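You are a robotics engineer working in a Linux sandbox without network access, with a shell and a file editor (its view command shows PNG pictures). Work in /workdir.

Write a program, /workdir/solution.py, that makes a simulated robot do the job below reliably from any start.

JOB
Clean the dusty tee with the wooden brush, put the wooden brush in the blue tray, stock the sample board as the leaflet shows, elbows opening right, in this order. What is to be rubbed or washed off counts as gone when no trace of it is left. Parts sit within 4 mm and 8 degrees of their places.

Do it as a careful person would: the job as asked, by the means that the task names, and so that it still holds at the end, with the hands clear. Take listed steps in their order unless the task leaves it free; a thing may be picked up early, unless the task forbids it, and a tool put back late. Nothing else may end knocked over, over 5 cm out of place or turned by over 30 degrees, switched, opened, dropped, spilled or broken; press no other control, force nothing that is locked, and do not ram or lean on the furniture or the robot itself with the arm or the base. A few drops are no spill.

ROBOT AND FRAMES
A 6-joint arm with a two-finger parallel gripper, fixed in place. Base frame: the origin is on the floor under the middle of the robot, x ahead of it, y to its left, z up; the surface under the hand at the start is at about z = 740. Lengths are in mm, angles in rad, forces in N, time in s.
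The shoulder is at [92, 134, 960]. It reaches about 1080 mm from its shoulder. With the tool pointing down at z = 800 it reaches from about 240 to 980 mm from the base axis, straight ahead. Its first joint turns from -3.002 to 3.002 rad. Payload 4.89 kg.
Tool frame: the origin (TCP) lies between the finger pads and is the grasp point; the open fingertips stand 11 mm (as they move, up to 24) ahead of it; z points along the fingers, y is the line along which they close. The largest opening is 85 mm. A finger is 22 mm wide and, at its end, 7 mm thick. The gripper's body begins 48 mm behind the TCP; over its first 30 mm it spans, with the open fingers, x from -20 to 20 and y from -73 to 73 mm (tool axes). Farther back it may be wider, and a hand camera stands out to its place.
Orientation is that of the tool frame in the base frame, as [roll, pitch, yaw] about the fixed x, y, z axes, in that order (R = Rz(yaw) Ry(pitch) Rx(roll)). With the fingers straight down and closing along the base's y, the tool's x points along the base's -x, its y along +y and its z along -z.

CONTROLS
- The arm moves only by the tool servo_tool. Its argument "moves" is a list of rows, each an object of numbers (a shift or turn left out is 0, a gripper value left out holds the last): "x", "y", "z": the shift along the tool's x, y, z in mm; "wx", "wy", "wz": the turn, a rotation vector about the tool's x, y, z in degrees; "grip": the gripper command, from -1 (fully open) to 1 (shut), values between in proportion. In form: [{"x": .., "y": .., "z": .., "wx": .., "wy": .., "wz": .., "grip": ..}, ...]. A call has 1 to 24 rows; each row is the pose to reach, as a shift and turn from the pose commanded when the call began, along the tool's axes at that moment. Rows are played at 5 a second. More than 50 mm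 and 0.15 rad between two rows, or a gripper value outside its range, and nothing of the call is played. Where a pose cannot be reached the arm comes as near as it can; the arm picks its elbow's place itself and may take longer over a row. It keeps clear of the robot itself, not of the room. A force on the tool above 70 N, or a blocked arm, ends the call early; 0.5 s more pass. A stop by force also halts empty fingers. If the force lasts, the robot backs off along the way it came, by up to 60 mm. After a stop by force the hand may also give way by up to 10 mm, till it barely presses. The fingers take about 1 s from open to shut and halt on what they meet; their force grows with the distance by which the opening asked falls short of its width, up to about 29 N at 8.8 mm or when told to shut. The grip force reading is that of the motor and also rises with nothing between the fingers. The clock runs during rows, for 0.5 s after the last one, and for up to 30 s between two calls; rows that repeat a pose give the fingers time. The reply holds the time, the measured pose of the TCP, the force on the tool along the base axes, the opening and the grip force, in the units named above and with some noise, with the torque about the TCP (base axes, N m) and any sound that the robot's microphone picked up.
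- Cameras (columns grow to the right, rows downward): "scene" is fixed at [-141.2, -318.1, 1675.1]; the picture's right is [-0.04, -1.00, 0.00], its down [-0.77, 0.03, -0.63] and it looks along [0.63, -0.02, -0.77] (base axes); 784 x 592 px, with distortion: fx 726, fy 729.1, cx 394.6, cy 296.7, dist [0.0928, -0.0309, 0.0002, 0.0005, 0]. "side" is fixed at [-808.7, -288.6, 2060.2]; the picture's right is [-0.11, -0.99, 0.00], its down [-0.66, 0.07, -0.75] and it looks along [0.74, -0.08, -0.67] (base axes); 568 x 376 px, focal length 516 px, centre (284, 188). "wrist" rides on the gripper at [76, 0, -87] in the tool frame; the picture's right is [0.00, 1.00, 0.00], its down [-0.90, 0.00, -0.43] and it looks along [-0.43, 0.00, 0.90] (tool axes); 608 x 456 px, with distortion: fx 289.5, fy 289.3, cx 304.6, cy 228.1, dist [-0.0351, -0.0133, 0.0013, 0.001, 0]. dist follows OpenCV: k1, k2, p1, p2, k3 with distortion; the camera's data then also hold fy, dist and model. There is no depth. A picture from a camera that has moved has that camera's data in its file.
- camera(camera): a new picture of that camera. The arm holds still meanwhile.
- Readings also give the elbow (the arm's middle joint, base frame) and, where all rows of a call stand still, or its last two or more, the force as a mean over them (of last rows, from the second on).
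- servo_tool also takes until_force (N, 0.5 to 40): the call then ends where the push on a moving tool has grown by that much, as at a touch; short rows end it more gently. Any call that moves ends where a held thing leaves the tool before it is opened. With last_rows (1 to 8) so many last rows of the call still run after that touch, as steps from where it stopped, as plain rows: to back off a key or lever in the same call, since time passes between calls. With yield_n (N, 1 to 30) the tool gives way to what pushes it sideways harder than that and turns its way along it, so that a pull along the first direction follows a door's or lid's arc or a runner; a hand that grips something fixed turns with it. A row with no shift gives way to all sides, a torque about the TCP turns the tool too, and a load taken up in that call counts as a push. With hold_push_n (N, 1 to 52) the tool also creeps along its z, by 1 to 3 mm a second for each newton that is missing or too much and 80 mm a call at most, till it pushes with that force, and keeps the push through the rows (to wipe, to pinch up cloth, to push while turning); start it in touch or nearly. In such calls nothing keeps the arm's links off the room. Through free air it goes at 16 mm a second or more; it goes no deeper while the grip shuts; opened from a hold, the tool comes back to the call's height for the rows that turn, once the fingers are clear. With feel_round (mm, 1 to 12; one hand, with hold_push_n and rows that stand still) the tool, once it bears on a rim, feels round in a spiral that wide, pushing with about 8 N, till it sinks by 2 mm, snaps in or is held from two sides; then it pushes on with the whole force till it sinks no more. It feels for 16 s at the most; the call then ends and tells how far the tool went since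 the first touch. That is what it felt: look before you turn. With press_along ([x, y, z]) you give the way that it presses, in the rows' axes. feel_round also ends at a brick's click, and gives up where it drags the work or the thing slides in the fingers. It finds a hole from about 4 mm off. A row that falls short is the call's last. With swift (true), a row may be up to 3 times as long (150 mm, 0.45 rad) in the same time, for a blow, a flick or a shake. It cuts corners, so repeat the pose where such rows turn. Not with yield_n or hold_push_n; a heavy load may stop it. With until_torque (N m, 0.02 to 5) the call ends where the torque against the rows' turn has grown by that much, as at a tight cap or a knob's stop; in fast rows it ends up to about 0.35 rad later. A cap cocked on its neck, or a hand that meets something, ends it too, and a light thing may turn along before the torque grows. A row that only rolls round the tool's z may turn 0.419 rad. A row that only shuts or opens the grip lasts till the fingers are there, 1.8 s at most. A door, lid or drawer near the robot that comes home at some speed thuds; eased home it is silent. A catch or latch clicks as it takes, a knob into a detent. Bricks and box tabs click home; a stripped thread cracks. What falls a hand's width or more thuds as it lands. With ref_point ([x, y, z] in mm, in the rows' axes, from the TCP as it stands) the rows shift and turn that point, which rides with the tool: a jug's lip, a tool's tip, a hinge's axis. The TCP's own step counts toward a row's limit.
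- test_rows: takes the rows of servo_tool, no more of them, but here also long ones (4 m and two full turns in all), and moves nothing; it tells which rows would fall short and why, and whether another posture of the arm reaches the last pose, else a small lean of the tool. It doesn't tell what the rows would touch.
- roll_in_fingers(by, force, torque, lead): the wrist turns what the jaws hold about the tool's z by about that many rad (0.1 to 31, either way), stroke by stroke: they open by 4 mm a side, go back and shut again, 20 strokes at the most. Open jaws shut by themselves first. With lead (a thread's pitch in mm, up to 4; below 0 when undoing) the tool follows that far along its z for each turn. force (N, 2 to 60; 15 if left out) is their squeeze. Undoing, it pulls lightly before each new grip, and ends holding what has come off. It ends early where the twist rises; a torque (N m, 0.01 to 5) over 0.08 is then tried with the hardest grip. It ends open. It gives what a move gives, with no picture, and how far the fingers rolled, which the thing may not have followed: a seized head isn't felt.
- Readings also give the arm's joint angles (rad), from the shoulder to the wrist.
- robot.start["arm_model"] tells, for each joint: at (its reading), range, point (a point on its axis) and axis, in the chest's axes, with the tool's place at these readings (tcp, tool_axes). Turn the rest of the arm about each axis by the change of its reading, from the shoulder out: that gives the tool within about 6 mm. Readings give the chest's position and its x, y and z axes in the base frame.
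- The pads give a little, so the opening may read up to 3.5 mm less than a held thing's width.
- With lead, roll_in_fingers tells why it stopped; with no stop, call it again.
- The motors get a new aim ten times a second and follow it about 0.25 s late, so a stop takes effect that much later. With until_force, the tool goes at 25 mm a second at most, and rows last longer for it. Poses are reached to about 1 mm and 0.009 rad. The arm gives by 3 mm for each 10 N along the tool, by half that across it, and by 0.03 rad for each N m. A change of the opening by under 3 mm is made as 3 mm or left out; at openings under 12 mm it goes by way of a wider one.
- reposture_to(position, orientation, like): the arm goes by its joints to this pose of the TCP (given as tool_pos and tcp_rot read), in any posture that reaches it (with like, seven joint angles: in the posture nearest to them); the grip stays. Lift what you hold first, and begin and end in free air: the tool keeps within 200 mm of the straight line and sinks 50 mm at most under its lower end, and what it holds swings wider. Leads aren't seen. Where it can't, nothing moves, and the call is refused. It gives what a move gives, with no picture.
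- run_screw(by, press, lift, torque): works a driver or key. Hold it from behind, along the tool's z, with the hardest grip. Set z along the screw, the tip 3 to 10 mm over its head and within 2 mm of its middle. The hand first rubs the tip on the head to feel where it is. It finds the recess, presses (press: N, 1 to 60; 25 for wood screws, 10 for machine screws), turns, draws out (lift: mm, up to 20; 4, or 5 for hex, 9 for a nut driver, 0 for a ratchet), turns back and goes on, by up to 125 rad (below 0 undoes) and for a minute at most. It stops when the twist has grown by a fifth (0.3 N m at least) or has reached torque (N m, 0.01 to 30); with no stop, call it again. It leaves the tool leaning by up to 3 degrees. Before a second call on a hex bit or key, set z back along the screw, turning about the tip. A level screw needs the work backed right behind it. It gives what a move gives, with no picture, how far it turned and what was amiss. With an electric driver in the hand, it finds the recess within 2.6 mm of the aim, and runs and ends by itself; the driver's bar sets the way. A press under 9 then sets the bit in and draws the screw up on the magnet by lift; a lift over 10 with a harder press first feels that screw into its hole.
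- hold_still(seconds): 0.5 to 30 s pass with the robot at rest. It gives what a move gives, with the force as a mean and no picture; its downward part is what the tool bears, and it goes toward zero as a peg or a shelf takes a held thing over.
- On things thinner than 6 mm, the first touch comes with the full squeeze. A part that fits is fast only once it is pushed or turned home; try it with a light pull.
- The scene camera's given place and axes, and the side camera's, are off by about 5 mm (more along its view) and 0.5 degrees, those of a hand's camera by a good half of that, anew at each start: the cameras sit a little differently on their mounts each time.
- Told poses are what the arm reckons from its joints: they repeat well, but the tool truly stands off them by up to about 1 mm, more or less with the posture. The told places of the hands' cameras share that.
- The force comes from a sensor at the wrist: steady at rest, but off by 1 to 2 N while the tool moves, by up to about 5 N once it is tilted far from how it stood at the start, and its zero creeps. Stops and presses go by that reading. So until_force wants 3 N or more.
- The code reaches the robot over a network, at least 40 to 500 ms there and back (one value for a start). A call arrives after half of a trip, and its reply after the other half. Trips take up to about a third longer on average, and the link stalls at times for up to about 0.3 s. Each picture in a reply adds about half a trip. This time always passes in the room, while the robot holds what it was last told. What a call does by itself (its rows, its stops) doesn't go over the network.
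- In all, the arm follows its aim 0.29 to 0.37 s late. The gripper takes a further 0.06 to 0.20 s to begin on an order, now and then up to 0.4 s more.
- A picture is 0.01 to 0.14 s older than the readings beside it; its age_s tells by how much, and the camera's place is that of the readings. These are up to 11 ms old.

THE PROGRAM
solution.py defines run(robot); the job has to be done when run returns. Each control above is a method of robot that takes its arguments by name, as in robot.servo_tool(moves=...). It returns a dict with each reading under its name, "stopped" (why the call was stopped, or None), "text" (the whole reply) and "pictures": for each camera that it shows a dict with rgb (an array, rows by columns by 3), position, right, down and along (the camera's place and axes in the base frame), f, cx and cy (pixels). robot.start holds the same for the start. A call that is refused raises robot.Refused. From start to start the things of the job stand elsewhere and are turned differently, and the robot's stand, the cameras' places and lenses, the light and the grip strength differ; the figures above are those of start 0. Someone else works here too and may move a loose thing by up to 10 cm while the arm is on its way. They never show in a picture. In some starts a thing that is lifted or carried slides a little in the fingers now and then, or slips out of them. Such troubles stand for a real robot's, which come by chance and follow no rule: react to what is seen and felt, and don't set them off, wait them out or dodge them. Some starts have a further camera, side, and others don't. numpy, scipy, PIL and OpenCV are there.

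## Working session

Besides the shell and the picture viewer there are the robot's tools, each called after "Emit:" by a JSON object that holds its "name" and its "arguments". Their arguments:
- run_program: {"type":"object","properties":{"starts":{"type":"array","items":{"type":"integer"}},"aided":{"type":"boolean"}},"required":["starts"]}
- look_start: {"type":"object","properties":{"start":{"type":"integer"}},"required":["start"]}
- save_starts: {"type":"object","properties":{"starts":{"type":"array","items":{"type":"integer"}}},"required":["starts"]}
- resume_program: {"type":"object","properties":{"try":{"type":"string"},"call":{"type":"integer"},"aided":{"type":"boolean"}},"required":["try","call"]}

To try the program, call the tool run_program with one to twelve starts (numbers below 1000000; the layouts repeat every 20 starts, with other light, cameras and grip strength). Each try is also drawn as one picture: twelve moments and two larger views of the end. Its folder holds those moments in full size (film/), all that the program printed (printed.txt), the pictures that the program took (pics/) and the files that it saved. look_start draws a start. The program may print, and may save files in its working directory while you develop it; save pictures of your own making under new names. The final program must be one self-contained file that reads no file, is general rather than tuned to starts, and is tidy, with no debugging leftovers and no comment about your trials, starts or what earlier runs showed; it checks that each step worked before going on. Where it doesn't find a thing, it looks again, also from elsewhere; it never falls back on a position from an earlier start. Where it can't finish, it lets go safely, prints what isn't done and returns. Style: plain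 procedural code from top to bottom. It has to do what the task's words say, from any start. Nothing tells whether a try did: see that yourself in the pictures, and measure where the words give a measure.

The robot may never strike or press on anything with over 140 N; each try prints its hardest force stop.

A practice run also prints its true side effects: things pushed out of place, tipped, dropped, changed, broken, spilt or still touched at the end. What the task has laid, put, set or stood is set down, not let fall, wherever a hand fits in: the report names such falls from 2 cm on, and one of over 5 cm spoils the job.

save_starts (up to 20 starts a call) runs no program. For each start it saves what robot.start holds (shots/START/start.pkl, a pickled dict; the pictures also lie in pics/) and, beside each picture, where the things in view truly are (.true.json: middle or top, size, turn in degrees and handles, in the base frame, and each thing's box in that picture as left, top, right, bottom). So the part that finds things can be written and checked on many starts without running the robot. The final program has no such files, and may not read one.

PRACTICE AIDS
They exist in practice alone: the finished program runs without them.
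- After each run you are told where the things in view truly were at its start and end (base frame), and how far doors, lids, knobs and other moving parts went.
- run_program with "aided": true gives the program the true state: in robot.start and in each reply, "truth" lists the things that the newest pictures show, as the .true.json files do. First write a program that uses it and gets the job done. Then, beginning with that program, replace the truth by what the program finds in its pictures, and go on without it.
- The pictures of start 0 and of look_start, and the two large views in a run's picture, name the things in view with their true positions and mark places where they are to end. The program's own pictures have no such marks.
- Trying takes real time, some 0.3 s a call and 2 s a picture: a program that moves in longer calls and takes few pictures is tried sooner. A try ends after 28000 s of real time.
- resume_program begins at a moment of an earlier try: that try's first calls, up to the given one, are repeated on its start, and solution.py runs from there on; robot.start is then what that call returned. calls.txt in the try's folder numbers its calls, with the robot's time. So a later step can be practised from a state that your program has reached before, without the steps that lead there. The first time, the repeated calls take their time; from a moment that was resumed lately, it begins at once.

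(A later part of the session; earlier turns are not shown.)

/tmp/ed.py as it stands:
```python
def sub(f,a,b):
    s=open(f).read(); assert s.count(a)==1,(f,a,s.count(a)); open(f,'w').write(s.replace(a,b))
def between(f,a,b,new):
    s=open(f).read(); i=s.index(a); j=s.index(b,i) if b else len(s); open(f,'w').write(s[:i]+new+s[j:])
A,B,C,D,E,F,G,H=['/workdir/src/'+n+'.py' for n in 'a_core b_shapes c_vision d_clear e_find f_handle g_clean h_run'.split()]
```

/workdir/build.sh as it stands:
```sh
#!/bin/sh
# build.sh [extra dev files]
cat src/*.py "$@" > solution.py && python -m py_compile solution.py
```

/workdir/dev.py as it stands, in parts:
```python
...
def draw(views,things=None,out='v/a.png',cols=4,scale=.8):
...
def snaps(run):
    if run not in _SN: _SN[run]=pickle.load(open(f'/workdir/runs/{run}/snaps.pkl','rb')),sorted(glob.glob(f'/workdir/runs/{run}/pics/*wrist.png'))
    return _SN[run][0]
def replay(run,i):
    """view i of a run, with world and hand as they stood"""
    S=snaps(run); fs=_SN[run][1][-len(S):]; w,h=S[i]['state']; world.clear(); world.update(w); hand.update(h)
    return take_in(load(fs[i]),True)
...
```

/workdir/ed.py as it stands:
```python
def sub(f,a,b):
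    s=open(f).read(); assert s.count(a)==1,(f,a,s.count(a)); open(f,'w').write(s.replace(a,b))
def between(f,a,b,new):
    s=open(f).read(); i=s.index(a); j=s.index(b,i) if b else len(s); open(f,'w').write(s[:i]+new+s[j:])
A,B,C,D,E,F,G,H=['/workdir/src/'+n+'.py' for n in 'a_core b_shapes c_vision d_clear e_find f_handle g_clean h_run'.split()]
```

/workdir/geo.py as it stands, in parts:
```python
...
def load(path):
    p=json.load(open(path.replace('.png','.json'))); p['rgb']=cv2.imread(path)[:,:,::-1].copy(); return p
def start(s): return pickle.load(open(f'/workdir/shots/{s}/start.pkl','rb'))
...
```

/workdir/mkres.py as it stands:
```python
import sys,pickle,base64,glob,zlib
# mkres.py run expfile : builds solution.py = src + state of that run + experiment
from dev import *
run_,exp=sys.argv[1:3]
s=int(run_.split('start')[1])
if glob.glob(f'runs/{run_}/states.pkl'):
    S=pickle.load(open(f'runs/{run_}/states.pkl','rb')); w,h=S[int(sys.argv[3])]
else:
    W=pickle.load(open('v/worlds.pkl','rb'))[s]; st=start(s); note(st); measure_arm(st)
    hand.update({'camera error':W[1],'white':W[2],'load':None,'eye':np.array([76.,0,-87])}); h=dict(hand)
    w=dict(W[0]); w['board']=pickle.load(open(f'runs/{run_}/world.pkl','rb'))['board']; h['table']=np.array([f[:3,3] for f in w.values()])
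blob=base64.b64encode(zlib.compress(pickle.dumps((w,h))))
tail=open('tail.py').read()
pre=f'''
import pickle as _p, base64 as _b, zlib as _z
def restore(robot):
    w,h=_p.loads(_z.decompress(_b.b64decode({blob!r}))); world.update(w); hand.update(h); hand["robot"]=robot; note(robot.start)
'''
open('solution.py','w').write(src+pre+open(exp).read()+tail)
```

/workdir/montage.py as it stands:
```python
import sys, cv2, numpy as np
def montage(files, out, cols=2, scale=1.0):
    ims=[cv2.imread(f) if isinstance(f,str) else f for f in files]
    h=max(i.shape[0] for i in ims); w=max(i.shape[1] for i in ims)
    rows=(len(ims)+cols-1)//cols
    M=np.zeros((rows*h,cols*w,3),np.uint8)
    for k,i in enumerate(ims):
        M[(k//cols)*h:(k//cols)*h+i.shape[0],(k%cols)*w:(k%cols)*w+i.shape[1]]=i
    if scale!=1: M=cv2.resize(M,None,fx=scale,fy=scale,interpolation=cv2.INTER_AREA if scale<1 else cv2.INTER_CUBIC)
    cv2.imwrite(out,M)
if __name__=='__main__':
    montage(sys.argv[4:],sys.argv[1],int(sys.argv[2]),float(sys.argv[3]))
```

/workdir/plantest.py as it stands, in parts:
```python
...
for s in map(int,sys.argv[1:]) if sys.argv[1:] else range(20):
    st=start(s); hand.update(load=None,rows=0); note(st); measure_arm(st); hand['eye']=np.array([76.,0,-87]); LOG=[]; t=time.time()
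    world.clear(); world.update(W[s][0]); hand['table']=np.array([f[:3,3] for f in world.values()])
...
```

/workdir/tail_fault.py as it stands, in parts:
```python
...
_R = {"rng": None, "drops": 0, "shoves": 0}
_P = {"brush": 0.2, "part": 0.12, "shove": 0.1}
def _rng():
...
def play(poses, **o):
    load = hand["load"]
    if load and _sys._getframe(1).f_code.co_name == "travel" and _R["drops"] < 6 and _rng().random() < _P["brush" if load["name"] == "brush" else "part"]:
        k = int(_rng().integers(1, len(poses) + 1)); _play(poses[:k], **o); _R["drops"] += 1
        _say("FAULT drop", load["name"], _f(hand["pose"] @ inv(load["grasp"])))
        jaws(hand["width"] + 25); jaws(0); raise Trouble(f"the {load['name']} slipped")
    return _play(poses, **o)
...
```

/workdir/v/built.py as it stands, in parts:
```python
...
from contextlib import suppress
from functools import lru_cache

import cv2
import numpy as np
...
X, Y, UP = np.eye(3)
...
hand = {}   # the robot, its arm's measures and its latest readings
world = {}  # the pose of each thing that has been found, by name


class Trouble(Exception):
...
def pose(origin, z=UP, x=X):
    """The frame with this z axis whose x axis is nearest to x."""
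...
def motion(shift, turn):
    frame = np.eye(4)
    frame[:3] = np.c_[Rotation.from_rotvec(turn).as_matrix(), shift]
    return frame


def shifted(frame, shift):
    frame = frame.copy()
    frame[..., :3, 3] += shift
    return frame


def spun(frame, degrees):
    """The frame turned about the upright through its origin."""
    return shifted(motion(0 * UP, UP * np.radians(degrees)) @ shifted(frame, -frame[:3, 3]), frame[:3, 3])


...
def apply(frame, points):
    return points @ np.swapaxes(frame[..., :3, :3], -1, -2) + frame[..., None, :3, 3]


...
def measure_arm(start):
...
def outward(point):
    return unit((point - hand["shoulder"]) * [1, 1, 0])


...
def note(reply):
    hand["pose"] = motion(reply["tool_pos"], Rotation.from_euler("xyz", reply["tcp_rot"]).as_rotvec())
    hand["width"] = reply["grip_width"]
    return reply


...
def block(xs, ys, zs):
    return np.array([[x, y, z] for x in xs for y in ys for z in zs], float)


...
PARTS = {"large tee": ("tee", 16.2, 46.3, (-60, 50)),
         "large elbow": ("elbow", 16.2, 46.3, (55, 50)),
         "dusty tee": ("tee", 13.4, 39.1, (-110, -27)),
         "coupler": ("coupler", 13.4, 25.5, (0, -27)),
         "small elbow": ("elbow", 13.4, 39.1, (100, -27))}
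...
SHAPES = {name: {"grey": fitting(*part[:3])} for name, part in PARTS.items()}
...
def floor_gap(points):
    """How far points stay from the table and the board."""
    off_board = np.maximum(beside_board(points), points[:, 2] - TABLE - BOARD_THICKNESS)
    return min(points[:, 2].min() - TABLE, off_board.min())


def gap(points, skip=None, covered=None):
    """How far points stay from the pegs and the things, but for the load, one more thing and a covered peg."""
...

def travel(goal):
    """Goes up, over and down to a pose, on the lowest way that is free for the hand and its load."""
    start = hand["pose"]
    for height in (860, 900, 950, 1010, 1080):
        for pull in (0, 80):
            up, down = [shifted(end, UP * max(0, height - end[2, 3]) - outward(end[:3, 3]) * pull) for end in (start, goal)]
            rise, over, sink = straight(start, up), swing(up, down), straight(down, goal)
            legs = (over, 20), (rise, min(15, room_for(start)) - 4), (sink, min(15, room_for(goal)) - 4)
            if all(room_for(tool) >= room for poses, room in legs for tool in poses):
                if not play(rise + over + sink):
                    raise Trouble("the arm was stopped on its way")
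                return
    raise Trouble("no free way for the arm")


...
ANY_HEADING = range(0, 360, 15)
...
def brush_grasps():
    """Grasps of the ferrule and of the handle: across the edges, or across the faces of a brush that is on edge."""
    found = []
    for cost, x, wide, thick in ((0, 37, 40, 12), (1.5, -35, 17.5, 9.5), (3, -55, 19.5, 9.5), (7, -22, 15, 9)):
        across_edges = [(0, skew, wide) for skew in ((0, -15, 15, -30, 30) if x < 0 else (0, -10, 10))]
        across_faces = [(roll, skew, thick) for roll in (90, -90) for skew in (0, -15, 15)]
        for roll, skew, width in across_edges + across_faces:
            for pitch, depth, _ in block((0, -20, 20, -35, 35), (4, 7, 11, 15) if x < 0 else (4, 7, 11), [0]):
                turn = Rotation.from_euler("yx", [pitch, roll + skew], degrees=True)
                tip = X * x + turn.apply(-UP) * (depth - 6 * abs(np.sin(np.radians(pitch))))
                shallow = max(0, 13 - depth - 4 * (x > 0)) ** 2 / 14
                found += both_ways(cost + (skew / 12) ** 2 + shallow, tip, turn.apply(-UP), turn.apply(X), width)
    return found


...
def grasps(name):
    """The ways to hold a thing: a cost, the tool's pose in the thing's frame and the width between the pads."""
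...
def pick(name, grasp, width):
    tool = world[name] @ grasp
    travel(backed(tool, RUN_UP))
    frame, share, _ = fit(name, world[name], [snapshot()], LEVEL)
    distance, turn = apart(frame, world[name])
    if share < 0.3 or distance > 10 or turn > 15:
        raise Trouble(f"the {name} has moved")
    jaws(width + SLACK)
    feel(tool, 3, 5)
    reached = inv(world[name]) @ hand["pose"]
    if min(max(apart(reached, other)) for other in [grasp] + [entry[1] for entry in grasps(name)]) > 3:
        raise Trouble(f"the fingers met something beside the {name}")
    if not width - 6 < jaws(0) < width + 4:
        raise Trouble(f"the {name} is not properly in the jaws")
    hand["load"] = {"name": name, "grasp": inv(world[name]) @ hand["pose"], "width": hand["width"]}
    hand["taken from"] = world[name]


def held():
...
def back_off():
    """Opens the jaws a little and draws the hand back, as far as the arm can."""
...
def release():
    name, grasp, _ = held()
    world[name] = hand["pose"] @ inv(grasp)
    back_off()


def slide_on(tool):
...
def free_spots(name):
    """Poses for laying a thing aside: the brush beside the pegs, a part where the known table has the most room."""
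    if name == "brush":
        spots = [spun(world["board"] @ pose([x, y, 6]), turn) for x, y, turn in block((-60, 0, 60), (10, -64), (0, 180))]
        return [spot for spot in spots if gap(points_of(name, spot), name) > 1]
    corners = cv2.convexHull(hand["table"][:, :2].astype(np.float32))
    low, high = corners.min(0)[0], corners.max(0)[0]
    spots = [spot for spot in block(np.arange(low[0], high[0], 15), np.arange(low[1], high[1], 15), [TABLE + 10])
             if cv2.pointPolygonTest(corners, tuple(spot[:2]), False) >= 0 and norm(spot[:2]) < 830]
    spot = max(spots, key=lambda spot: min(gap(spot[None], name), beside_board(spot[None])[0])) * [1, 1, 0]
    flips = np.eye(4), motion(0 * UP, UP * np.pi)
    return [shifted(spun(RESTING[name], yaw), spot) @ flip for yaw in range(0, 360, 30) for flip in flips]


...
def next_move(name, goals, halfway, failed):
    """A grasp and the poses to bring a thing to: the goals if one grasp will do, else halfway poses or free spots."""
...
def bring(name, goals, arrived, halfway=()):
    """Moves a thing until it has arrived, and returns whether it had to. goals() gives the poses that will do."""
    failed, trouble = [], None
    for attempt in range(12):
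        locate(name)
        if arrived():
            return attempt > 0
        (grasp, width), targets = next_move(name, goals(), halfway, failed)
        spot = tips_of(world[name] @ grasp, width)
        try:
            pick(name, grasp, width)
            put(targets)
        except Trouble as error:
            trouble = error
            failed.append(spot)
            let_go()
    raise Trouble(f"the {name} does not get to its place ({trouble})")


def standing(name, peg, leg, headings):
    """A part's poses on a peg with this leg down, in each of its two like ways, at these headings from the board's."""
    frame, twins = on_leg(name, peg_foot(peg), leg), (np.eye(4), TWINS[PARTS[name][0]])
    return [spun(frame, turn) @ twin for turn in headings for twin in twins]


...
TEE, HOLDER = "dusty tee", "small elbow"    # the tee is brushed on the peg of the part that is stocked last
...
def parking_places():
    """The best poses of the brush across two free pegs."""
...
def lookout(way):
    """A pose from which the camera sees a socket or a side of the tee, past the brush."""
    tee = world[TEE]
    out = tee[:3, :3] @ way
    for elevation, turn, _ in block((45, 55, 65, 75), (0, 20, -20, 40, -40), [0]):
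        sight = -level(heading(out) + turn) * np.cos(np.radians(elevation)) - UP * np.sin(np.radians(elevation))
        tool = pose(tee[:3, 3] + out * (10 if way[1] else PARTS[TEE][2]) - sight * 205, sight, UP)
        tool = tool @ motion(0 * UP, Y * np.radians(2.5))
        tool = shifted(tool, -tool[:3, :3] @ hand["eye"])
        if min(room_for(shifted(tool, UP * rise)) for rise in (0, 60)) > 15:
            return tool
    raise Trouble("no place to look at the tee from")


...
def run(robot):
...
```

View /workdir/v/a.png

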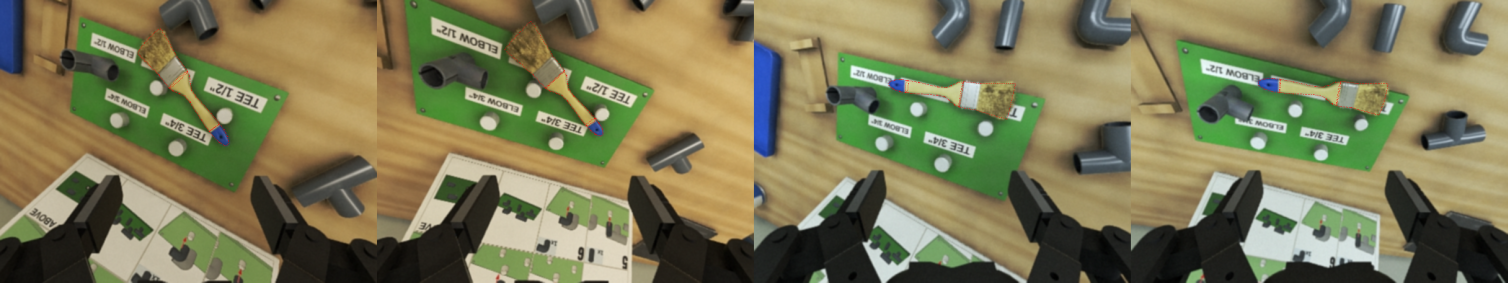

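```bash
cd /workdir && cat > /tmp/p1.py <<'E'
from ed import *
sub(F,'''            for pitch, depth, _ in block((0, -20, 20, -35, 35), (4, 7, 11, 15) if x < 0 else (4, 7, 11), [0]):
''','''            for pitch, depth in product((0, -20, 20, -35, 35), (1, 2.5, 4, 7, 11, 15)[:6 if x < 0 else 5]):
''')
sub(A,'from functools import lru_cache\n','from functools import lru_cache\nfrom itertools import product\n')
sub(G,'for elevation, turn, _ in block((45, 55, 65, 75), (0, 20, -20, 40, -40), [0]):','for elevation, turn in product((45, 55, 65, 75), (0, 20, -20, 40, -40)):')
sub(F,'in block((-60, 0, 60), (10, -64), (0, 180))','in product((-60, 0, 60), (10, -64), (0, 180))')
sub(A,'''world = {}  # the pose of each thing that has been found, by name
''','''world = {}  # the pose of each thing that has been found, by name
unsettled = set()  # the things that were picked up and have not been set down since
''')
sub(F,'''    hand["taken from"] = world[name]
''','''    hand["taken from"] = world[name]
    unsettled.add(name)
''')
sub(F,'''    world[name] = hand["pose"] @ inv(grasp)
    back_off()
''','''    world[name] = hand["pose"] @ inv(grasp)
    unsettled.discard(name)
    back_off()
''')
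sub(F,"        if arrived():\n","        if arrived() and name not in unsettled:\n")
sub(D,'''            up, down = [shifted(end, UP * max(0, height - end[2, 3]) - outward(end[:3, 3]) * pull) for end in (start, goal)]
''','''            up, down = raised(start, height, pull), raised(goal, height, pull)
''')
sub(D,'''def travel(goal):''','''def raised(tool, height, pull):
    """The pose at this height or above, and pulled in toward the robot if it is far out."""
    inward = -outward(tool[:3, 3]) * np.clip(norm(tool[:2, 3]) - 600, 0, pull)
    return shifted(tool, UP * max(0, height - tool[2, 3]) + inward)


def travel(goal):''')
E
python /tmp/p1.py && sed -i "s/hand.update(load=None,rows=0)/hand.update(load=None,rows=0); unsettled.clear()/" plantest.py && for k in 0 1 2 3; do (python plantest.py $(seq $k 4 19) > /tmp/pt$k.txt 2>&1 &) ; done; sleep 150; cat /tmp/pt?.txt | sort -n | cut -c1-330; nproc
```

```text
0 brush:16a0>0a0 dusty t:45a0>45a0 brush:45a0>45a0 dusty t:45a0>45a0 brush:45a0>45a0 brush:0a0>0a3 dusty t:0a0>0a0 large t:40a0>50a0 large e:40a0>50a0 large e:0a0>0a0 dusty t:0a0>0a0 coupler:45a0>45a0 small e:35a0>55a0 4225 25s
1 brush:2a0>0a0 dusty t:45a0>45a0 brush:45a0>45a0 dusty t:45a0>45a0 brush:45a0>45a0 brush:0a0>0a0 dusty t:0a0>0a0 large t:36a0>50a0 large e:45a0>45a2 large e:0a0>0a0 dusty t:0a0>0a0 coupler:40a0>50a0 small e:35a0>55a0 4303 24s
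2 brush:12a0>0a0 dusty t:45a0>45a0 brush:45a0>45a0 dusty t:45a0>45a0 brush:45a0>45a0 brush:0a0>0a3 dusty t:0a0>0a0 large t:40a0>50a0 large e:30a0>60a0 large e:0a0>0a0 dusty t:0a0>0a0 coupler:45a0>45a0 small e:35a0>55a0 4357 26s
4 brush:26a0>20a0 dusty t:35a0>55a0 brush:45a0>45a0 dusty t:45a0>45a0 brush:45a0>45a0 brush:0a0>0a3 dusty t:0a0>0a0 large t:45a0>45a0 large e:40a0>50a0 large e:0a0>0a0 dusty t:0a0>0a0 coupler:35a0>55a0 small e:35a0>55a0 4197 23s
5 brush:28a1>20a4 dusty t:45a0>45a0 brush:45a0>45a0 dusty t:45a0>45a0 brush:45a0>45a0 brush:0a0>0a3 dusty t:0a0>0a0 large t:40a0>50a0 large e:35a0>55a0 large e:0a0>0a0 dusty t:0a0>0a0 coupler:35a0>55a0 small e:35a0>55a0 4339 31s
6 brush:2a0>10a1 dusty t:45a0>45a0 brush:45a0>45a0 dusty t:45a0>45a0 brush:45a0>45a0 brush:0a0>0a3 dusty t:0a0>0a0 large t:45a0>45a4 large e:45a0>45a2 large e:0a0>0a0 dusty t:0a0>0a0 coupler:45a0>45a0 small e:35a0>55a0 4214 24s
8 brush:6a0>0a0 dusty t:45a0>45a0 brush:45a0>45a0 dusty t:45a0>45a0 brush:45a0>45a0 brush:0a0>0a3 dusty t:0a0>0a0 large t:30a0>60a0 large t:0a0>0a0 large e:40a0>50a0 large e:0a0>0a0 dusty t:0a0>0a0 coupler:40a0>50a0 small e:35a0>55a0 4439 24s
9 brush:8a0>0a0 dusty t:45a0>45a0 brush:45a0>45a0 dusty t:45a0>45a0 brush:45a0>45a0 brush:0a0>0a3 dusty t:0a0>0a0 large t:40a0>50a0 large e:45a0>45a2 large e:0a0>0a0 dusty t:0a0>0a0 coupler:45a0>45a0 small e:35a0>55a0 4249 20s
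10 brush:8a0>20a0 dusty t:35a0>55a0 brush:45a0>45a0 dusty t:45a0>45a0 brush:45a0>45a0 brush:0a0>0a3 dusty t:0a0>0a0 large t:30a0>60a0 large t:0a0>0a0 large e:30a0>60a0 large e:0a0>0a0 dusty t:0a0>0a0 coupler:45a0>45a0 small e:35a0>55a0 4435 24s
12 brush:1a0>0a0 dusty t:45a0>45a0 brush:45a0>45a0 dusty t:45a0>45a0 brush:45a0>45a0 brush:0a0>0a0 dusty t:0a0>0a0 large t:40a0>50a0 large e:45a0>45a2 large e:0a0>0a0 dusty t:0a0>0a0 coupler:40a0>50a0 small e:35a0>55a0 4276 23s
13 brush:11a13>30a0 dusty t:45a0>45a0 brush:45a0>45a0 dusty t:45a0>45a0 brush:45a0>45a0 brush:0a0>0a3 dusty t:0a0>0a0 large t:45a0>45a5 large e:45a0>45a2 large e:0a0>0a0 dusty t:0a0>0a0 coupler:40a0>50a0 small e:35a0>55a0 4407 32s
14 brush:9a0>10a0 dusty t:35a0>55a0 brush:45a0>45a0 dusty t:45a0>45a0 brush:45a0>45a0 brush:0a0>0a3 dusty t:0a0>0a0 large t:45a0>45a0 large e:30a0>60a0 large e:0a0>0a0 dusty t:0a0>0a0 coupler:35a0>55a0 small e:30a0>60a0 small e:0a0>0a0 4379 26s
16 brush:3a0>0a0 dusty t:45a0>45a0 brush:45a0>45a0 dusty t:45a0>45a0 brush:45a0>45a0 brush:0a0>0a3 dusty t:0a0>0a0 large t:40a0>50a0 large e:35a0>55a0 large e:0a0>0a0 dusty t:0a0>0a0 coupler:35a0>55a0 small e:30a0>60a0 small e:0a0>0a0 4469 24s
17 brush:17a0>20a0 dusty t:45a0>45a0 brush:45a0>45a0 dusty t:45a0>45a0 brush:45a0>45a0 brush:0a0>0a3 dusty t:0a0>0a0 large t:0a0>0a0STAGE large t:40a0>50a0 large e:35a0>55a0 large e:0a0>0a0 dusty t:0a0>0a0 coupler:45a0>45a0 small e:30a0>60a0 small e:0a0>0a0 4381 39s
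18 brush:2a0>0a0 dusty t:45a0>45a0 brush:45a0>45a0 dusty t:45a0>45a0 brush:45a0>45a0 brush:0a0>0a3 dusty t:0a0>0a0 large t:0a0>0a0STAGE large t:40a0>50a0 large e:40a0>50a0 large e:0a0>0a0 dusty t:0a0>0a0 coupler:40a0>50a0 small e:30a0>60a0 small e:0a0>0a0 4449 41s
2
```

```bash
cd /workdir && cat /tmp/pt3.txt | cut -c1-420; cat > t18.py <<'E'
from dev import *
import pickle
W=pickle.load(open('v/worlds.pkl','rb')); rng=np.random.default_rng(int(sys.argv[2])); name=sys.argv[1]; bad=0; n=0; via=0
def dense(name,F):
    P=sum(SHAPES[name].values(),[]); return apply(F,np.vstack([p[i]*(1-t)+p[(i+20)%len(p)]*t for p in P for i in range(0,len(p)//2) for t in np.linspace(0,1,9)]))
while n<int(sys.argv[3]):
    s=int(rng.integers(20)); st=start(s); hand.update(load=None); note(st); measure_arm(st); world.clear(); world.update(W[s][0]); hand['table']=np.array([f[:3,3] for f in world.values()])
    if name=='brush': world[TEE]=standing(TEE,HOLDER,X if rng.random()<.5 else -UP,[rng.uniform(0,360)])[0]
    else:
        del world['brush']
        for o in PARTS:
            if o==name: break
            world[o]=standing(o,o,-UP,[0])[0]
        if name.startswith('large') : world[TEE]=standing(TEE,HOLDER,-UP,[30])[0]
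    xy=[rng.uniform(-200,200),rng.uniform(-130,100)]
    if name=='brush':
        flat=rng.random()<.5
        F=spun(world['board']@pose([*xy,60])@motion(0*UP,Y*np.radians(0 if flat else rng.uniform(-12,12)))@motion(0*UP,X*np.radians(0 if flat else rng.uniform(-90,90))),rng.uniform(0,360))
    else: F=spun(world['board']@pose([*xy,60],Y),rng.uniform(0,360))
    while floor_gap(dense(name,F))>0.3 and gap(dense(name,F),name)>0: F=shifted(F,-UP*.5)
    if floor_gap(dense(name,F))>(3 if name=='brush' else .5): continue
    world[name]=shifted(F@motion(0*UP,X*np.radians(rng.normal(0,4)*(name=='brush'))),UP*rng.normal(0,.8)*(name=='brush')); n+=1; t=time.time()
    try:
        if name=='brush': way,tg=next_move(name,parking_places(),(),[]); via+=len(tg)>2
        else: way,tg=next_move(name,standing(name,name,-UP,[0]),standing(name,name,-UP,ANY_HEADING),[]); via+=tg[0][2,3]<765
    except Trouble as e: bad+=1; print(s,np.round(xy),(inv(world['board'])@F)[:3,0].round(2),F[2].round(2),'r',round(norm(F[:2,3])),flush=True)
print(name,'bad',bad,'via',via,'of',n)
E
(timeout 560 python t18.py brush 1 60 > /tmp/a.txt 2>&1 &); timeout 560 python t18.py "dusty tee" 1 20; cat /tmp/a.txt
```

```text
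3 brush:14a0>20a0 dusty t:35a0>55a0 brush:45a0>45a0 dusty t:45a0>45a0 brush:45a0>45a0 brush:0a0>0a3 dusty t:0a0>0a0 large t:45a0>45a0 large e:27a0>55a0 large e:0a0>0a0 dusty t:0a0>0a0 coupler:45a0>45a0 small e:35a0>55a0 4166 26s
7 brush:6a0>0a0 dusty t:45a0>45a0 brush:45a0>45a0 dusty t:45a0>45a0 brush:45a0>45a0 brush:0a0>0a3 dusty t:0a0>0a0 large t:0a0>0a0STAGE large t:45a0>45a0 large e:40a0>50a0 large e:0a0>0a0 dusty t:0a0>0a0 coupler:40a0>50a0 small e:35a0>55a0 4342 54s
11 brush:12a0>0a0 dusty t:45a0>45a0 brush:45a0>45a0 dusty t:45a0>45a0 brush:45a0>45a0 brush:0a0>0a0 dusty t:0a0>0a0 large t:20a0>20a0STAGE large t:40a0>50a0 large e:45a0>45a2 large e:0a0>0a0 dusty t:0a0>0a0 coupler:40a0>50a0 small e:35a0>55a0 4397 51s
15 brush:3a0>0a0 dusty t:20a0>70a0 brush:45a0>45a0 dusty t:45a0>45a0 brush:45a0>45a0 brush:0a0>0a3 dusty t:0a0>0a0 large t:30a0>60a0 large t:0a0>0a0 large e:40a0>50a1 large e:0a0>0a0 dusty t:0a0>0a0 coupler:45a0>45a0 small e:35a0>55a0 4482 15s
19 brush:7a0>0a0 dusty t:35a0>55a0 brush:45a0>45a0 dusty t:45a0>45a0 brush:45a0>45a0 brush:0a0>0a3 dusty t:0a0>0a0 large t:0a0>0a0STAGE large t:40a0>50a0 large e:40a0>50a0 large e:0a0>0a0 dusty t:0a0>0a0 coupler:35a0>55a0 small e:35a0>55a0 4273 28s
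dusty tee bad 0 via 3 of 20
```

```bash
cd /workdir && sleep 120; cat /tmp/a.txt; timeout 400 python t18.py "large elbow" 2 20
```

```text
large elbow bad 0 via 2 of 20
```

```bash
cd /workdir && cat /tmp/a.txt; pgrep -fa t18; cat > /tmp/q.py <<'E'
from dev import *
import cProfile,pstats
w=pickle.load(open('runs/051_start127/world.pkl','rb')); S=pickle.load(open('runs/051_start127/states.pkl','rb')); hand.update(S[max(S)][1]); world.update(w)
print(len(grasps('brush')))
cProfile.run("r=next_move('brush',parking_places(),(),[])",'/tmp/prof'); print(r[0][1],len(r[1]))
pstats.Stats('/tmp/prof').sort_stats('cumtime').print_stats(14)
E
python /tmp/q.py | cut -c1-140 | grep -v '^$'
```

```text
brush bad 0 via 6 of 60
2430
40 2
Sun Dec 27 21:47:37 2026    /tmp/prof
         1107682 function calls in 0.802 seconds
   Ordered by: cumulative time
   List reduced from 127 to 14 due to restriction <14>
   ncalls  tottime  percall  cumtime  percall filename:lineno(function)
        1    0.000    0.000    0.802    0.802 {built-in method builtins.exec}
        1    0.000    0.000    0.802    0.802 <string>:1(<module>)
        1    0.000    0.000    0.646    0.646 built:1004(next_move)
        1    0.008    0.008    0.646    0.646 built:858(plan)
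     2659    0.041    0.000    0.504    0.000 built:119(reachable)
     6519    0.059    0.000    0.378    0.000 built:104(wrist_axes)
     3768    0.014    0.000    0.245    0.000 built:114(roll_of)
      153    0.001    0.000    0.222    0.001 built:822(awkwardness)
      225    0.001    0.000    0.220    0.001 built:501(clearance)
        1    0.000    0.000    0.156    0.156 built:1065(parking_places)
       17    0.000    0.000    0.154    0.009 built:1056(parking_cost)
      201    0.041    0.000    0.151    0.001 built:486(gap)
```

```bash
cd /workdir && cat > exp20.py <<'E'
def run(robot):
    restore(robot)
    bring("brush", parking_places, parked)
E
python mkres.py 050_start111 exp20.py 188
```

```text
(no output)
```

Emit:
{"name": "resume_program", "arguments": {"try": "050_start111", "call": 188}}

```text
start 111: the program ran to its end; ended at 456 s after 40 calls; force stops 0; side effects: none; picture: runs/052_start111/film.png
truly, at the start (base frame, mm): wooden brush middle [615.0, -629.0, 754.0], turned 80.0 degrees; dusty tee middle [473.0, -445.0, 753.0], turned -20.0 degrees; sample tray top [470.0, -746.0, 744.0], turned -124.0 degrees; large sample tee middle [1007.0, -192.0, 756.0], turned -165.0 degrees; large sample elbow middle [593.0, -321.0, 756.0], turned -104.0 degrees; small sample coupler middle [668.0, -264.0, 753.0], turned -28.0 degrees; small sample elbow middle [760.0, -145.0, 753.0], turned 69.0 degrees
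truly, at the end (base frame, mm): wooden brush middle [787.0, -471.0, 778.0], turned 45.0 degrees; dusty tee middle [656.0, -496.0, 791.0], turned 32.0 degrees; sample tray top [470.0, -746.0, 744.0], turned -124.0 degrees; large sample tee middle [1007.0, -192.0, 756.0], turned -165.0 degrees; large sample elbow middle [593.0, -321.0, 756.0], turned -104.0 degrees; small sample coupler middle [668.0, -264.0, 753.0], turned -28.0 degrees; small sample elbow middle [760.0, -145.0, 753.0], turned 69.0 degrees; sample board leaflet middle [966.0, -664.0, 873.0], turned -135.0 degrees; brush rest middle [515.0, -602.0, 750.0], turned -43.0 degrees; blue tray middle [470.0, -746.0, 750.0], turned -124.0 degrees
end t 456 calls 40 pics 11 real 37
```

```bash
cd /workdir && sed -i 's/"brush": 0.2, "part": 0.12/"brush": 0.3, "part": 0.15/; s/_R\["drops"\] < 6/_R["drops"] < 8/' tail_fault.py && ./build.sh tail.py tail_fault.py
```

```text
(no output)
```

Emit:
{"name": "run_program", "arguments": {"starts": [131,132,133,134,135,136,137,138,139,143]}}

```text
start 131: the program ran to its end; ended at 1686 s after 831 calls; force stops 0; side effects: none; picture: runs/053_start131/film.png
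truly, at the start (base frame, mm): wooden brush middle [615.0, -629.0, 754.0], turned 80.0 degrees; dusty tee middle [473.0, -445.0, 753.0], turned -20.0 degrees; sample tray top [470.0, -746.0, 744.0], turned -124.0 degrees; large sample tee middle [1007.0, -192.0, 756.0], turned -165.0 degrees; large sample elbow middle [593.0, -321.0, 756.0], turned -104.0 degrees; small sample coupler middle [668.0, -264.0, 753.0], turned -28.0 degrees; small sample elbow middle [760.0, -145.0, 753.0], turned 69.0 degrees
truly, at the end (base frame, mm): wooden brush middle [481.0, -753.0, 750.0], turned -34.0 degrees; dusty tee middle [741.0, -408.0, 779.0], turned 172.0 degrees; sample tray top [470.0, -746.0, 744.0], turned -124.0 degrees; large sample tee middle [812.0, -445.0, 783.0], turned 45.0 degrees; large sample elbow middle [720.0, -537.0, 783.0], turned 37.0 degrees; small sample coupler middle [668.0, -264.0, 753.0], turned -28.0 degrees; small sample elbow middle [760.0, -145.0, 753.0], turned 69.0 degrees; small enamel tin middle [649.0, -1031.0, 776.0], turned -135.0 degrees; blue tray middle [470.0, -746.0, 750.0], turned -124.0 degrees; brush rest middle [515.0, -602.0, 750.0], turned -43.0 degrees
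Not done: stocking the board, the last check (the dusty tee is not to be found).
end t 1686 calls 831 pics 254 real 740

start 132: the program ran to its end; ended at 1363 s after 674 calls; force stops 0; side effects: none; picture: runs/053_start132/film.png
truly, at the start (base frame, mm): wooden brush middle [341.0, -561.0, 765.0], turned 95.0 degrees; dusty tee middle [446.0, -419.0, 753.0], turned -131.0 degrees; sample tray top [406.0, -738.0, 744.0], turned -127.0 degrees; large sample tee middle [912.0, -294.0, 756.0], turned -82.0 degrees; large sample elbow middle [548.0, -337.0, 756.0], turned -9.0 degrees; small sample coupler middle [597.0, -266.0, 753.0], turned -59.0 degrees; small sample elbow middle [786.0, -215.0, 753.0], turned -122.0 degrees
truly, at the end (base frame, mm): wooden brush middle [416.0, -746.0, 750.0], turned -37.0 degrees; dusty tee middle [722.0, -355.0, 779.0], turned -135.0 degrees; sample tray top [406.0, -738.0, 744.0], turned -127.0 degrees; large sample tee middle [742.0, -444.0, 783.0], turned 44.0 degrees; large sample elbow middle [649.0, -536.0, 783.0], turned 37.0 degrees; small sample coupler middle [644.0, -432.0, 777.0], turned -61.0 degrees; small sample elbow middle [564.0, -512.0, 779.0], turned 38.0 degrees; brush rest middle [397.0, -548.0, 750.0], turned -21.0 degrees; sample board leaflet middle [877.0, -634.0, 873.0], turned -128.0 degrees; blue tray middle [406.0, -738.0, 750.0], turned -127.0 degrees
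Done: the tee is brushed, the brush is in the tray and the board is stocked.
end t 1363 calls 674 pics 207 real 569

start 133: the program ran to its end; ended at 1474 s after 790 calls; force stops 0; side effects: none; picture: runs/053_start133/film.png
truly, at the start (base frame, mm): wooden brush middle [500.0, -595.0, 755.0], turned 138.0 degrees; dusty tee middle [503.0, -349.0, 753.0], turned 66.0 degrees; sample tray top [397.0, -627.0, 744.0], turned -124.0 degrees; large sample tee middle [842.0, -34.0, 756.0], turned 0.0 degrees; large sample elbow middle [640.0, -309.0, 756.0], turned -103.0 degrees; small sample coupler middle [687.0, -174.0, 753.0], turned -58.0 degrees; small sample elbow middle [757.0, -112.0, 753.0], turned 179.0 degrees
truly, at the end (base frame, mm): wooden brush middle [407.0, -634.0, 750.0], turned -34.0 degrees; dusty tee middle [793.0, -283.0, 779.0], turned 44.0 degrees; sample tray top [397.0, -628.0, 744.0], turned -124.0 degrees; large sample tee middle [811.0, -374.0, 783.0], turned 45.0 degrees; large sample elbow middle [719.0, -466.0, 783.0], turned 37.0 degrees; small sample coupler middle [715.0, -361.0, 777.0], turned 55.0 degrees; small sample elbow middle [635.0, -442.0, 779.0], turned 37.0 degrees; sample board leaflet middle [870.0, -659.0, 873.0], turned -143.0 degrees; brush rest middle [454.0, -525.0, 750.0], turned -24.0 degrees; blue tray middle [397.0, -628.0, 750.0], turned -124.0 degrees
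Done: the tee is brushed, the brush is in the tray and the board is stocked.
end t 1474 calls 790 pics 239 real 643

start 134: the program ran to its end; ended at 1741 s after 788 calls; force stops 0; side effects: none; picture: runs/053_start134/film.png
truly, at the start (base frame, mm): wooden brush middle [349.0, -579.0, 765.0], turned -37.0 degrees; dusty tee middle [378.0, -349.0, 753.0], turned 8.0 degrees; sample tray top [281.0, -599.0, 744.0], turned -135.0 degrees; large sample tee middle [778.0, -117.0, 756.0], turned -61.0 degrees; large sample elbow middle [471.0, -255.0, 756.0], turned 35.0 degrees; small sample coupler middle [562.0, -213.0, 753.0], turned -27.0 degrees; small sample elbow middle [574.0, -119.0, 753.0], turned -36.0 degrees
truly, at the end (base frame, mm): wooden brush middle [289.0, -607.0, 750.0], turned 133.0 degrees; dusty tee middle [651.0, -284.0, 779.0], turned 45.0 degrees; sample tray top [281.0, -599.0, 744.0], turned -135.0 degrees; large sample tee middle [670.0, -374.0, 783.0], turned 45.0 degrees; large sample elbow middle [577.0, -466.0, 783.0], turned 38.0 degrees; small sample coupler middle [576.0, -157.0, 753.0], turned -23.0 degrees; small sample elbow middle [574.0, -112.0, 753.0], turned -23.0 degrees; sample board leaflet middle [806.0, -525.0, 873.0], turned -118.0 degrees
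Not done: stocking the board, the last check (no way to take hold of the coupler).
end t 1740 calls 788 pics 245 real 714

start 135: the program ran to its end; ended at 1294 s after 707 calls; force stops 0; side effects: none; picture: runs/053_start135/film.png
truly, at the start (base frame, mm): wooden brush middle [504.0, -512.0, 765.0], turned 16.0 degrees; dusty tee middle [517.0, -145.0, 753.0], turned 143.0 degrees; sample tray top [453.0, -551.0, 744.0], turned -132.0 degrees; large sample tee middle [862.0, 42.0, 756.0], turned 145.0 degrees; large sample elbow middle [568.0, -228.0, 756.0], turned -152.0 degrees; small sample coupler middle [612.0, -109.0, 753.0], turned -4.0 degrees; small sample elbow middle [744.0, -23.0, 753.0], turned -54.0 degrees
truly, at the end (base frame, mm): wooden brush middle [463.0, -559.0, 750.0], turned -42.0 degrees; dusty tee middle [758.0, -177.0, 779.0], turned 45.0 degrees; sample tray top [453.0, -551.0, 744.0], turned -132.0 degrees; large sample tee middle [776.0, -267.0, 783.0], turned 45.0 degrees; large sample elbow middle [684.0, -359.0, 783.0], turned -134.0 degrees; small sample coupler middle [655.0, -149.0, 754.0], turned -18.0 degrees; small sample elbow middle [744.0, -23.0, 753.0], turned -54.0 degrees; sample board leaflet middle [841.0, -475.0, 873.0], turned -137.0 degrees; brush rest middle [508.0, -456.0, 750.0], turned -33.0 degrees
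Not done: stocking the board, the last check (no way to take hold of the coupler).
end t 1294 calls 707 pics 215 real 568

start 136: the program ran to its end; ended at 1667 s after 836 calls; force stops 0; side effects: none; picture: runs/053_start136/film.png
truly, at the start (base frame, mm): wooden brush middle [549.0, -556.0, 763.0], turned -125.0 degrees; dusty tee middle [446.0, -369.0, 753.0], turned 120.0 degrees; sample tray top [434.0, -618.0, 744.0], turned -124.0 degrees; large sample tee middle [1014.0, -279.0, 756.0], turned -61.0 degrees; large sample elbow middle [544.0, -214.0, 756.0], turned 173.0 degrees; small sample coupler middle [637.0, -189.0, 753.0], turned -25.0 degrees; small sample elbow middle [837.0, -119.0, 753.0], turned -174.0 degrees
truly, at the end (base frame, mm): wooden brush middle [446.0, -625.0, 750.0], turned 146.0 degrees; dusty tee middle [757.0, -249.0, 779.0], turned -136.0 degrees; sample tray top [434.0, -618.0, 744.0], turned -124.0 degrees; large sample tee middle [777.0, -338.0, 783.0], turned 45.0 degrees; large sample elbow middle [685.0, -431.0, 783.0], turned -135.0 degrees; small sample coupler middle [680.0, -326.0, 777.0], turned -75.0 degrees; small sample elbow middle [600.0, -406.0, 779.0], turned -136.0 degrees; brush rest middle [492.0, -516.0, 750.0], turned -24.0 degrees; sample board leaflet middle [886.0, -605.0, 873.0], turned -131.0 degrees; blue tray middle [434.0, -618.0, 750.0], turned -124.0 degrees
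Done: the tee is brushed, the brush is in the tray and the board is stocked.
end t 1667 calls 836 pics 274 real 689

start 137: the program ran to its end; ended at 1395 s after 731 calls; force stops 0; side effects: none; picture: runs/053_start137/film.png
truly, at the start (base frame, mm): wooden brush middle [555.0, -516.0, 763.0], turned 3.0 degrees; dusty tee middle [501.0, -323.0, 753.0], turned -80.0 degrees; sample tray top [403.0, -605.0, 744.0], turned -141.0 degrees; large sample tee middle [830.0, -165.0, 756.0], turned 106.0 degrees; large sample elbow middle [570.0, -255.0, 756.0], turned 139.0 degrees; small sample coupler middle [618.0, -202.0, 753.0], turned -54.0 degrees; small sample elbow middle [711.0, -93.0, 753.0], turned -31.0 degrees
truly, at the end (base frame, mm): wooden brush middle [411.0, -616.0, 750.0], turned 129.0 degrees; dusty tee middle [757.0, -248.0, 779.0], turned 45.0 degrees; sample tray top [403.0, -605.0, 744.0], turned -141.0 degrees; large sample tee middle [777.0, -338.0, 783.0], turned 45.0 degrees; large sample elbow middle [685.0, -430.0, 783.0], turned -134.0 degrees; small sample coupler middle [618.0, -202.0, 753.0], turned -54.0 degrees; small sample elbow middle [711.0, -93.0, 753.0], turned -31.0 degrees; brush rest middle [498.0, -487.0, 750.0], turned -35.0 degrees; sample board leaflet middle [850.0, -659.0, 873.0], turned -134.0 degrees
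Not done: stocking the board, the last check (no way to take hold of the coupler).
end t 1395 calls 731 pics 228 real 614

start 138: the program ran to its end; ended at 1766 s after 907 calls; force stops 0; side effects: none; picture: runs/053_start138/film.png
truly, at the start (base frame, mm): wooden brush middle [488.0, -505.0, 758.0], turned -60.0 degrees; dusty tee middle [353.0, -367.0, 753.0], turned -84.0 degrees; sample tray top [270.0, -629.0, 744.0], turned -133.0 degrees; large sample tee middle [831.0, -207.0, 756.0], turned 44.0 degrees; large sample elbow middle [474.0, -241.0, 756.0], turned -103.0 degrees; small sample coupler middle [567.0, -163.0, 753.0], turned -57.0 degrees; small sample elbow middle [735.0, -104.0, 753.0], turned -167.0 degrees
truly, at the end (base frame, mm): wooden brush middle [280.0, -637.0, 750.0], turned 137.0 degrees; dusty tee middle [652.0, -284.0, 779.0], turned 45.0 degrees; sample tray top [270.0, -629.0, 744.0], turned -133.0 degrees; large sample tee middle [671.0, -374.0, 783.0], turned 45.0 degrees; large sample elbow middle [578.0, -465.0, 783.0], turned 38.0 degrees; small sample coupler middle [573.0, -362.0, 777.0], turned -63.0 degrees; small sample elbow middle [494.0, -442.0, 779.0], turned -136.0 degrees; sample board leaflet middle [691.0, -639.0, 873.0], turned -137.0 degrees; brush rest middle [385.0, -531.0, 750.0], turned -35.0 degrees; blue tray middle [270.0, -629.0, 750.0], turned -133.0 degrees
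Done: the tee is brushed, the brush is in the tray and the board is stocked.
end t 1766 calls 907 pics 280 real 748

start 139: the program ran to its end; ended at 64 s after 40 calls; force stops 0; side effects: none; picture: runs/053_start139/film.png
truly, at the start (base frame, mm): wooden brush middle [426.0, -563.0, 764.0], turned 54.0 degrees; dusty tee middle [490.0, -366.0, 753.0], turned 87.0 degrees; sample tray top [347.0, -619.0, 744.0], turned -144.0 degrees; large sample tee middle [865.0, -208.0, 756.0], turned 138.0 degrees; large sample elbow middle [546.0, -253.0, 756.0], turned -41.0 degrees; small sample coupler middle [622.0, -212.0, 753.0], turned -29.0 degrees; small sample elbow middle [703.0, -112.0, 753.0], turned 109.0 degrees
truly, at the end (base frame, mm): wooden brush middle [426.0, -563.0, 764.0], turned 54.0 degrees; dusty tee middle [490.0, -366.0, 753.0], turned 87.0 degrees; sample tray top [347.0, -619.0, 744.0], turned -144.0 degrees; large sample tee middle [865.0, -208.0, 756.0], turned 138.0 degrees; large sample elbow middle [546.0, -253.0, 756.0], turned -41.0 degrees; small sample coupler middle [622.0, -212.0, 753.0], turned -29.0 degrees; small sample elbow middle [703.0, -112.0, 753.0], turned 109.0 degrees; blue tray middle [347.0, -619.0, 750.0], turned -144.0 degrees; brush rest middle [401.0, -510.0, 750.0], turned -48.0 degrees; small enamel tin middle [578.0, -960.0, 776.0], turned -135.0 degrees
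Not done: cleaning the tee, putting the brush in the tray, stocking the board, the last check (the leaflet is not to be found).
end t 64 calls 40 pics 19 real 42

start 143: the program ran to its end; ended at 1246 s after 650 calls; force stops 0; side effects: none; picture: runs/053_start143/film.png
truly, at the start (base frame, mm): wooden brush middle [334.0, -429.0, 761.0], turned 96.0 degrees; dusty tee middle [517.0, -315.0, 753.0], turned 90.0 degrees; sample tray top [354.0, -529.0, 744.0], turned -126.0 degrees; large sample tee middle [890.0, -171.0, 756.0], turned -52.0 degrees; large sample elbow middle [569.0, -199.0, 756.0], turned 67.0 degrees; small sample coupler middle [653.0, -135.0, 753.0], turned -63.0 degrees; small sample elbow middle [745.0, -31.0, 753.0], turned 96.0 degrees
truly, at the end (base frame, mm): wooden brush middle [364.0, -537.0, 750.0], turned 144.0 degrees; dusty tee middle [757.0, -248.0, 779.0], turned 45.0 degrees; sample tray top [354.0, -529.0, 744.0], turned -126.0 degrees; large sample tee middle [777.0, -338.0, 783.0], turned 45.0 degrees; large sample elbow middle [684.0, -431.0, 783.0], turned 37.0 degrees; small sample coupler middle [680.0, -326.0, 777.0], turned -146.0 degrees; small sample elbow middle [599.0, -406.0, 779.0], turned 36.0 degrees; sample board leaflet middle [842.0, -602.0, 873.0], turned -125.0 degrees; brush rest middle [415.0, -429.0, 750.0], turned -26.0 degrees; blue tray middle [354.0, -529.0, 750.0], turned -126.0 degrees
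Done: the tee is brushed, the brush is in the tray and the board is stocked.
end t 1246 calls 650 pics 197 real 541
```

```bash
cd /workdir && for s in 131 134 135 137; do echo == $s; grep -E "FAULT|TROUBLE|locate|pick |next_move|take_stock ->" runs/053_start$s/log.txt | tail -9 | cut -c1-170; done; echo; for d in runs/053*; do echo $d $(grep -c "FAULT drop" $d/log.txt) $(grep -c "FAULT shove" $d/log.txt) "|" $(grep TROUBLE $d/log.txt | grep -v slipped | sed 's/.*TROUBLE in [a-z_]* //' | sort | uniq -c | tr -s ' ' | tr '\n' ';'); done
cat > /tmp/q.py <<'E'
from dev import *
ims=[]
for r,back in (('053_start131',(9,8)),('053_start134',(3,2)),('053_start135',(3,2)),('053_start137',(3,2))):
    S=snaps(r)
    for i in back:
        v=replay(r,len(S)-i); W=pickle.load(open(f'runs/{r}/world.pkl','rb')); ims+=draw([v],{k:W[k] for k in W if k in PARTS},None)
montage(ims,'v/a.png',4,.62)
E
python /tmp/q.py
```

```text
== 131
[1573 c768 p229] next_move -> dusty tee targets 2
[1573 c768 p229] pick dusty tee tilt 0 w 26.8
[1586 c773 p230] pick -> w 26.8
[1591 c775 p230] FAULT drop dusty tee [740.4, -408.8, 846.7] x-9.3 up[-0.01, 0.0, 1.0]
[1594 c777 p230] TROUBLE in travel the dusty tee slipped
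[1629 c799 p239] take_stock -> ['board', 'leaflet', 'tray', 'large tee', 'large elbow', 'small elbow', 'coupler', 'brush']
[1651 c811 p245] take_stock -> ['board', 'leaflet', 'tray', 'large tee', 'large elbow', 'small elbow', 'coupler', 'brush']
[1672 c823 p251] take_stock -> ['board', 'leaflet', 'tray', 'large tee', 'large elbow', 'small elbow', 'coupler', 'brush', 'dusty tee']
[1683 c829 p254] TROUBLE in locate the dusty tee is not to be found
== 134
[1654 c749 p232] locate -> coupler [560.8, -213.4, 753.4] x62.5 up[0.0, -1.0, -0.0]
[1654 c749 p232] next_move -> coupler targets 48
[1654 c749 p232] pick coupler tilt 35 w 26.8
[1666 c754 p233] pick -> w 26.9
[1671 c756 p233] FAULT drop coupler [562.0, -248.4, 840.8] x60.5 up[-0.09, -0.95, -0.29]
[1675 c758 p233] TROUBLE in travel the coupler slipped
[1711 c780 p242] take_stock -> ['board', 'leaflet', 'tray', 'large tee', 'small elbow', 'large elbow', 'dusty tee', 'brush', 'coupler']
[1724 c786 p245] locate -> coupler [574.8, -157.2, 753.4] x66.8 up[0.0, -1.0, 0.0]
[1724 c786 p245] TROUBLE in next_move no way to take hold of the coupler
== 135
[1222 c667 p202] locate -> coupler [612.6, -108.2, 753.4] x85.6 up[0.0, -1.0, 0.0]
[1222 c667 p202] next_move -> coupler targets 48
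[1222 c667 p202] pick coupler tilt 45 w 26.8
[1233 c672 p203] pick -> w 27.0
[1236 c674 p203] FAULT drop coupler [619.0, -126.2, 844.9] x85.0 up[-0.06, -0.99, -0.12]
[1239 c676 p203] TROUBLE in travel the coupler slipped
[1266 c698 p212] take_stock -> ['board', 'leaflet', 'tray', 'large tee', 'large elbow', 'dusty tee', 'small elbow', 'coupler', 'brush']
[1278 c704 p215] locate -> coupler [656.1, -147.9, 754.2] z-17.8 up[0.86, -0.51, 0.02]
[1278 c704 p215] TROUBLE in next_move no way to take hold of the coupler
== 137
[1298 c687 p215] pick -> w 32.0
[1316 c698 p218] locate -> large elbow [695.3, -418.9, 798.3] z46.1 up[-1.0, -0.0, 0.0]
[1324 c704 p221] locate -> dusty tee [609.0, -396.2, 791.1] x-104.9 up[0.0, -0.0, 1.0]
[1324 c704 p221] next_move -> dusty tee targets 2
[1324 c704 p221] pick dusty tee tilt 0 w 26.8
[1336 c709 p222] pick -> w 26.7
[1367 c722 p225] locate -> dusty tee [757.6, -247.8, 791.1] x44.8 up[-0.0, 0.0, 1.0]
[1376 c728 p228] locate -> coupler [618.5, -201.2, 754.5] x34.2 up[0.65, -0.76, 0.05]
[1376 c728 p228] TROUBLE in next_move no way to take hold of the coupler

runs/053_start131 7 2 | 1 something is in the way of the brush; 2 the brush has moved; 1 the dusty tee is not to be found;
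runs/053_start132 5 2 | 1 the brush is not properly in the jaws; 1 the large elbow has moved;
runs/053_start133 5 2 | 1 the brush has slid or drooped in the fingers; 2 the fingers met something beside the brush;
runs/053_start134 6 3 | 1 no way to take hold of the coupler; 2 the brush has moved; 3 the brush is not properly in the jaws;
runs/053_start135 7 3 | 1 no way to take hold of the coupler; 1 the brush has moved; 1 the brush is not properly in the jaws; 2 the fingers met something beside the brush;
runs/053_start136 8 3 |
runs/053_start137 7 3 | 1 no way to take hold of the coupler; 1 the brush has moved; 1 the brush is not properly in the jaws;
runs/053_start138 8 0 | 1 the brush has slid or drooped in the fingers;
runs/053_start139 0 0 | 1 the leaflet is not to be found;
runs/053_start143 4 1 | 1 the brush has slid or drooped in the fingers;
```

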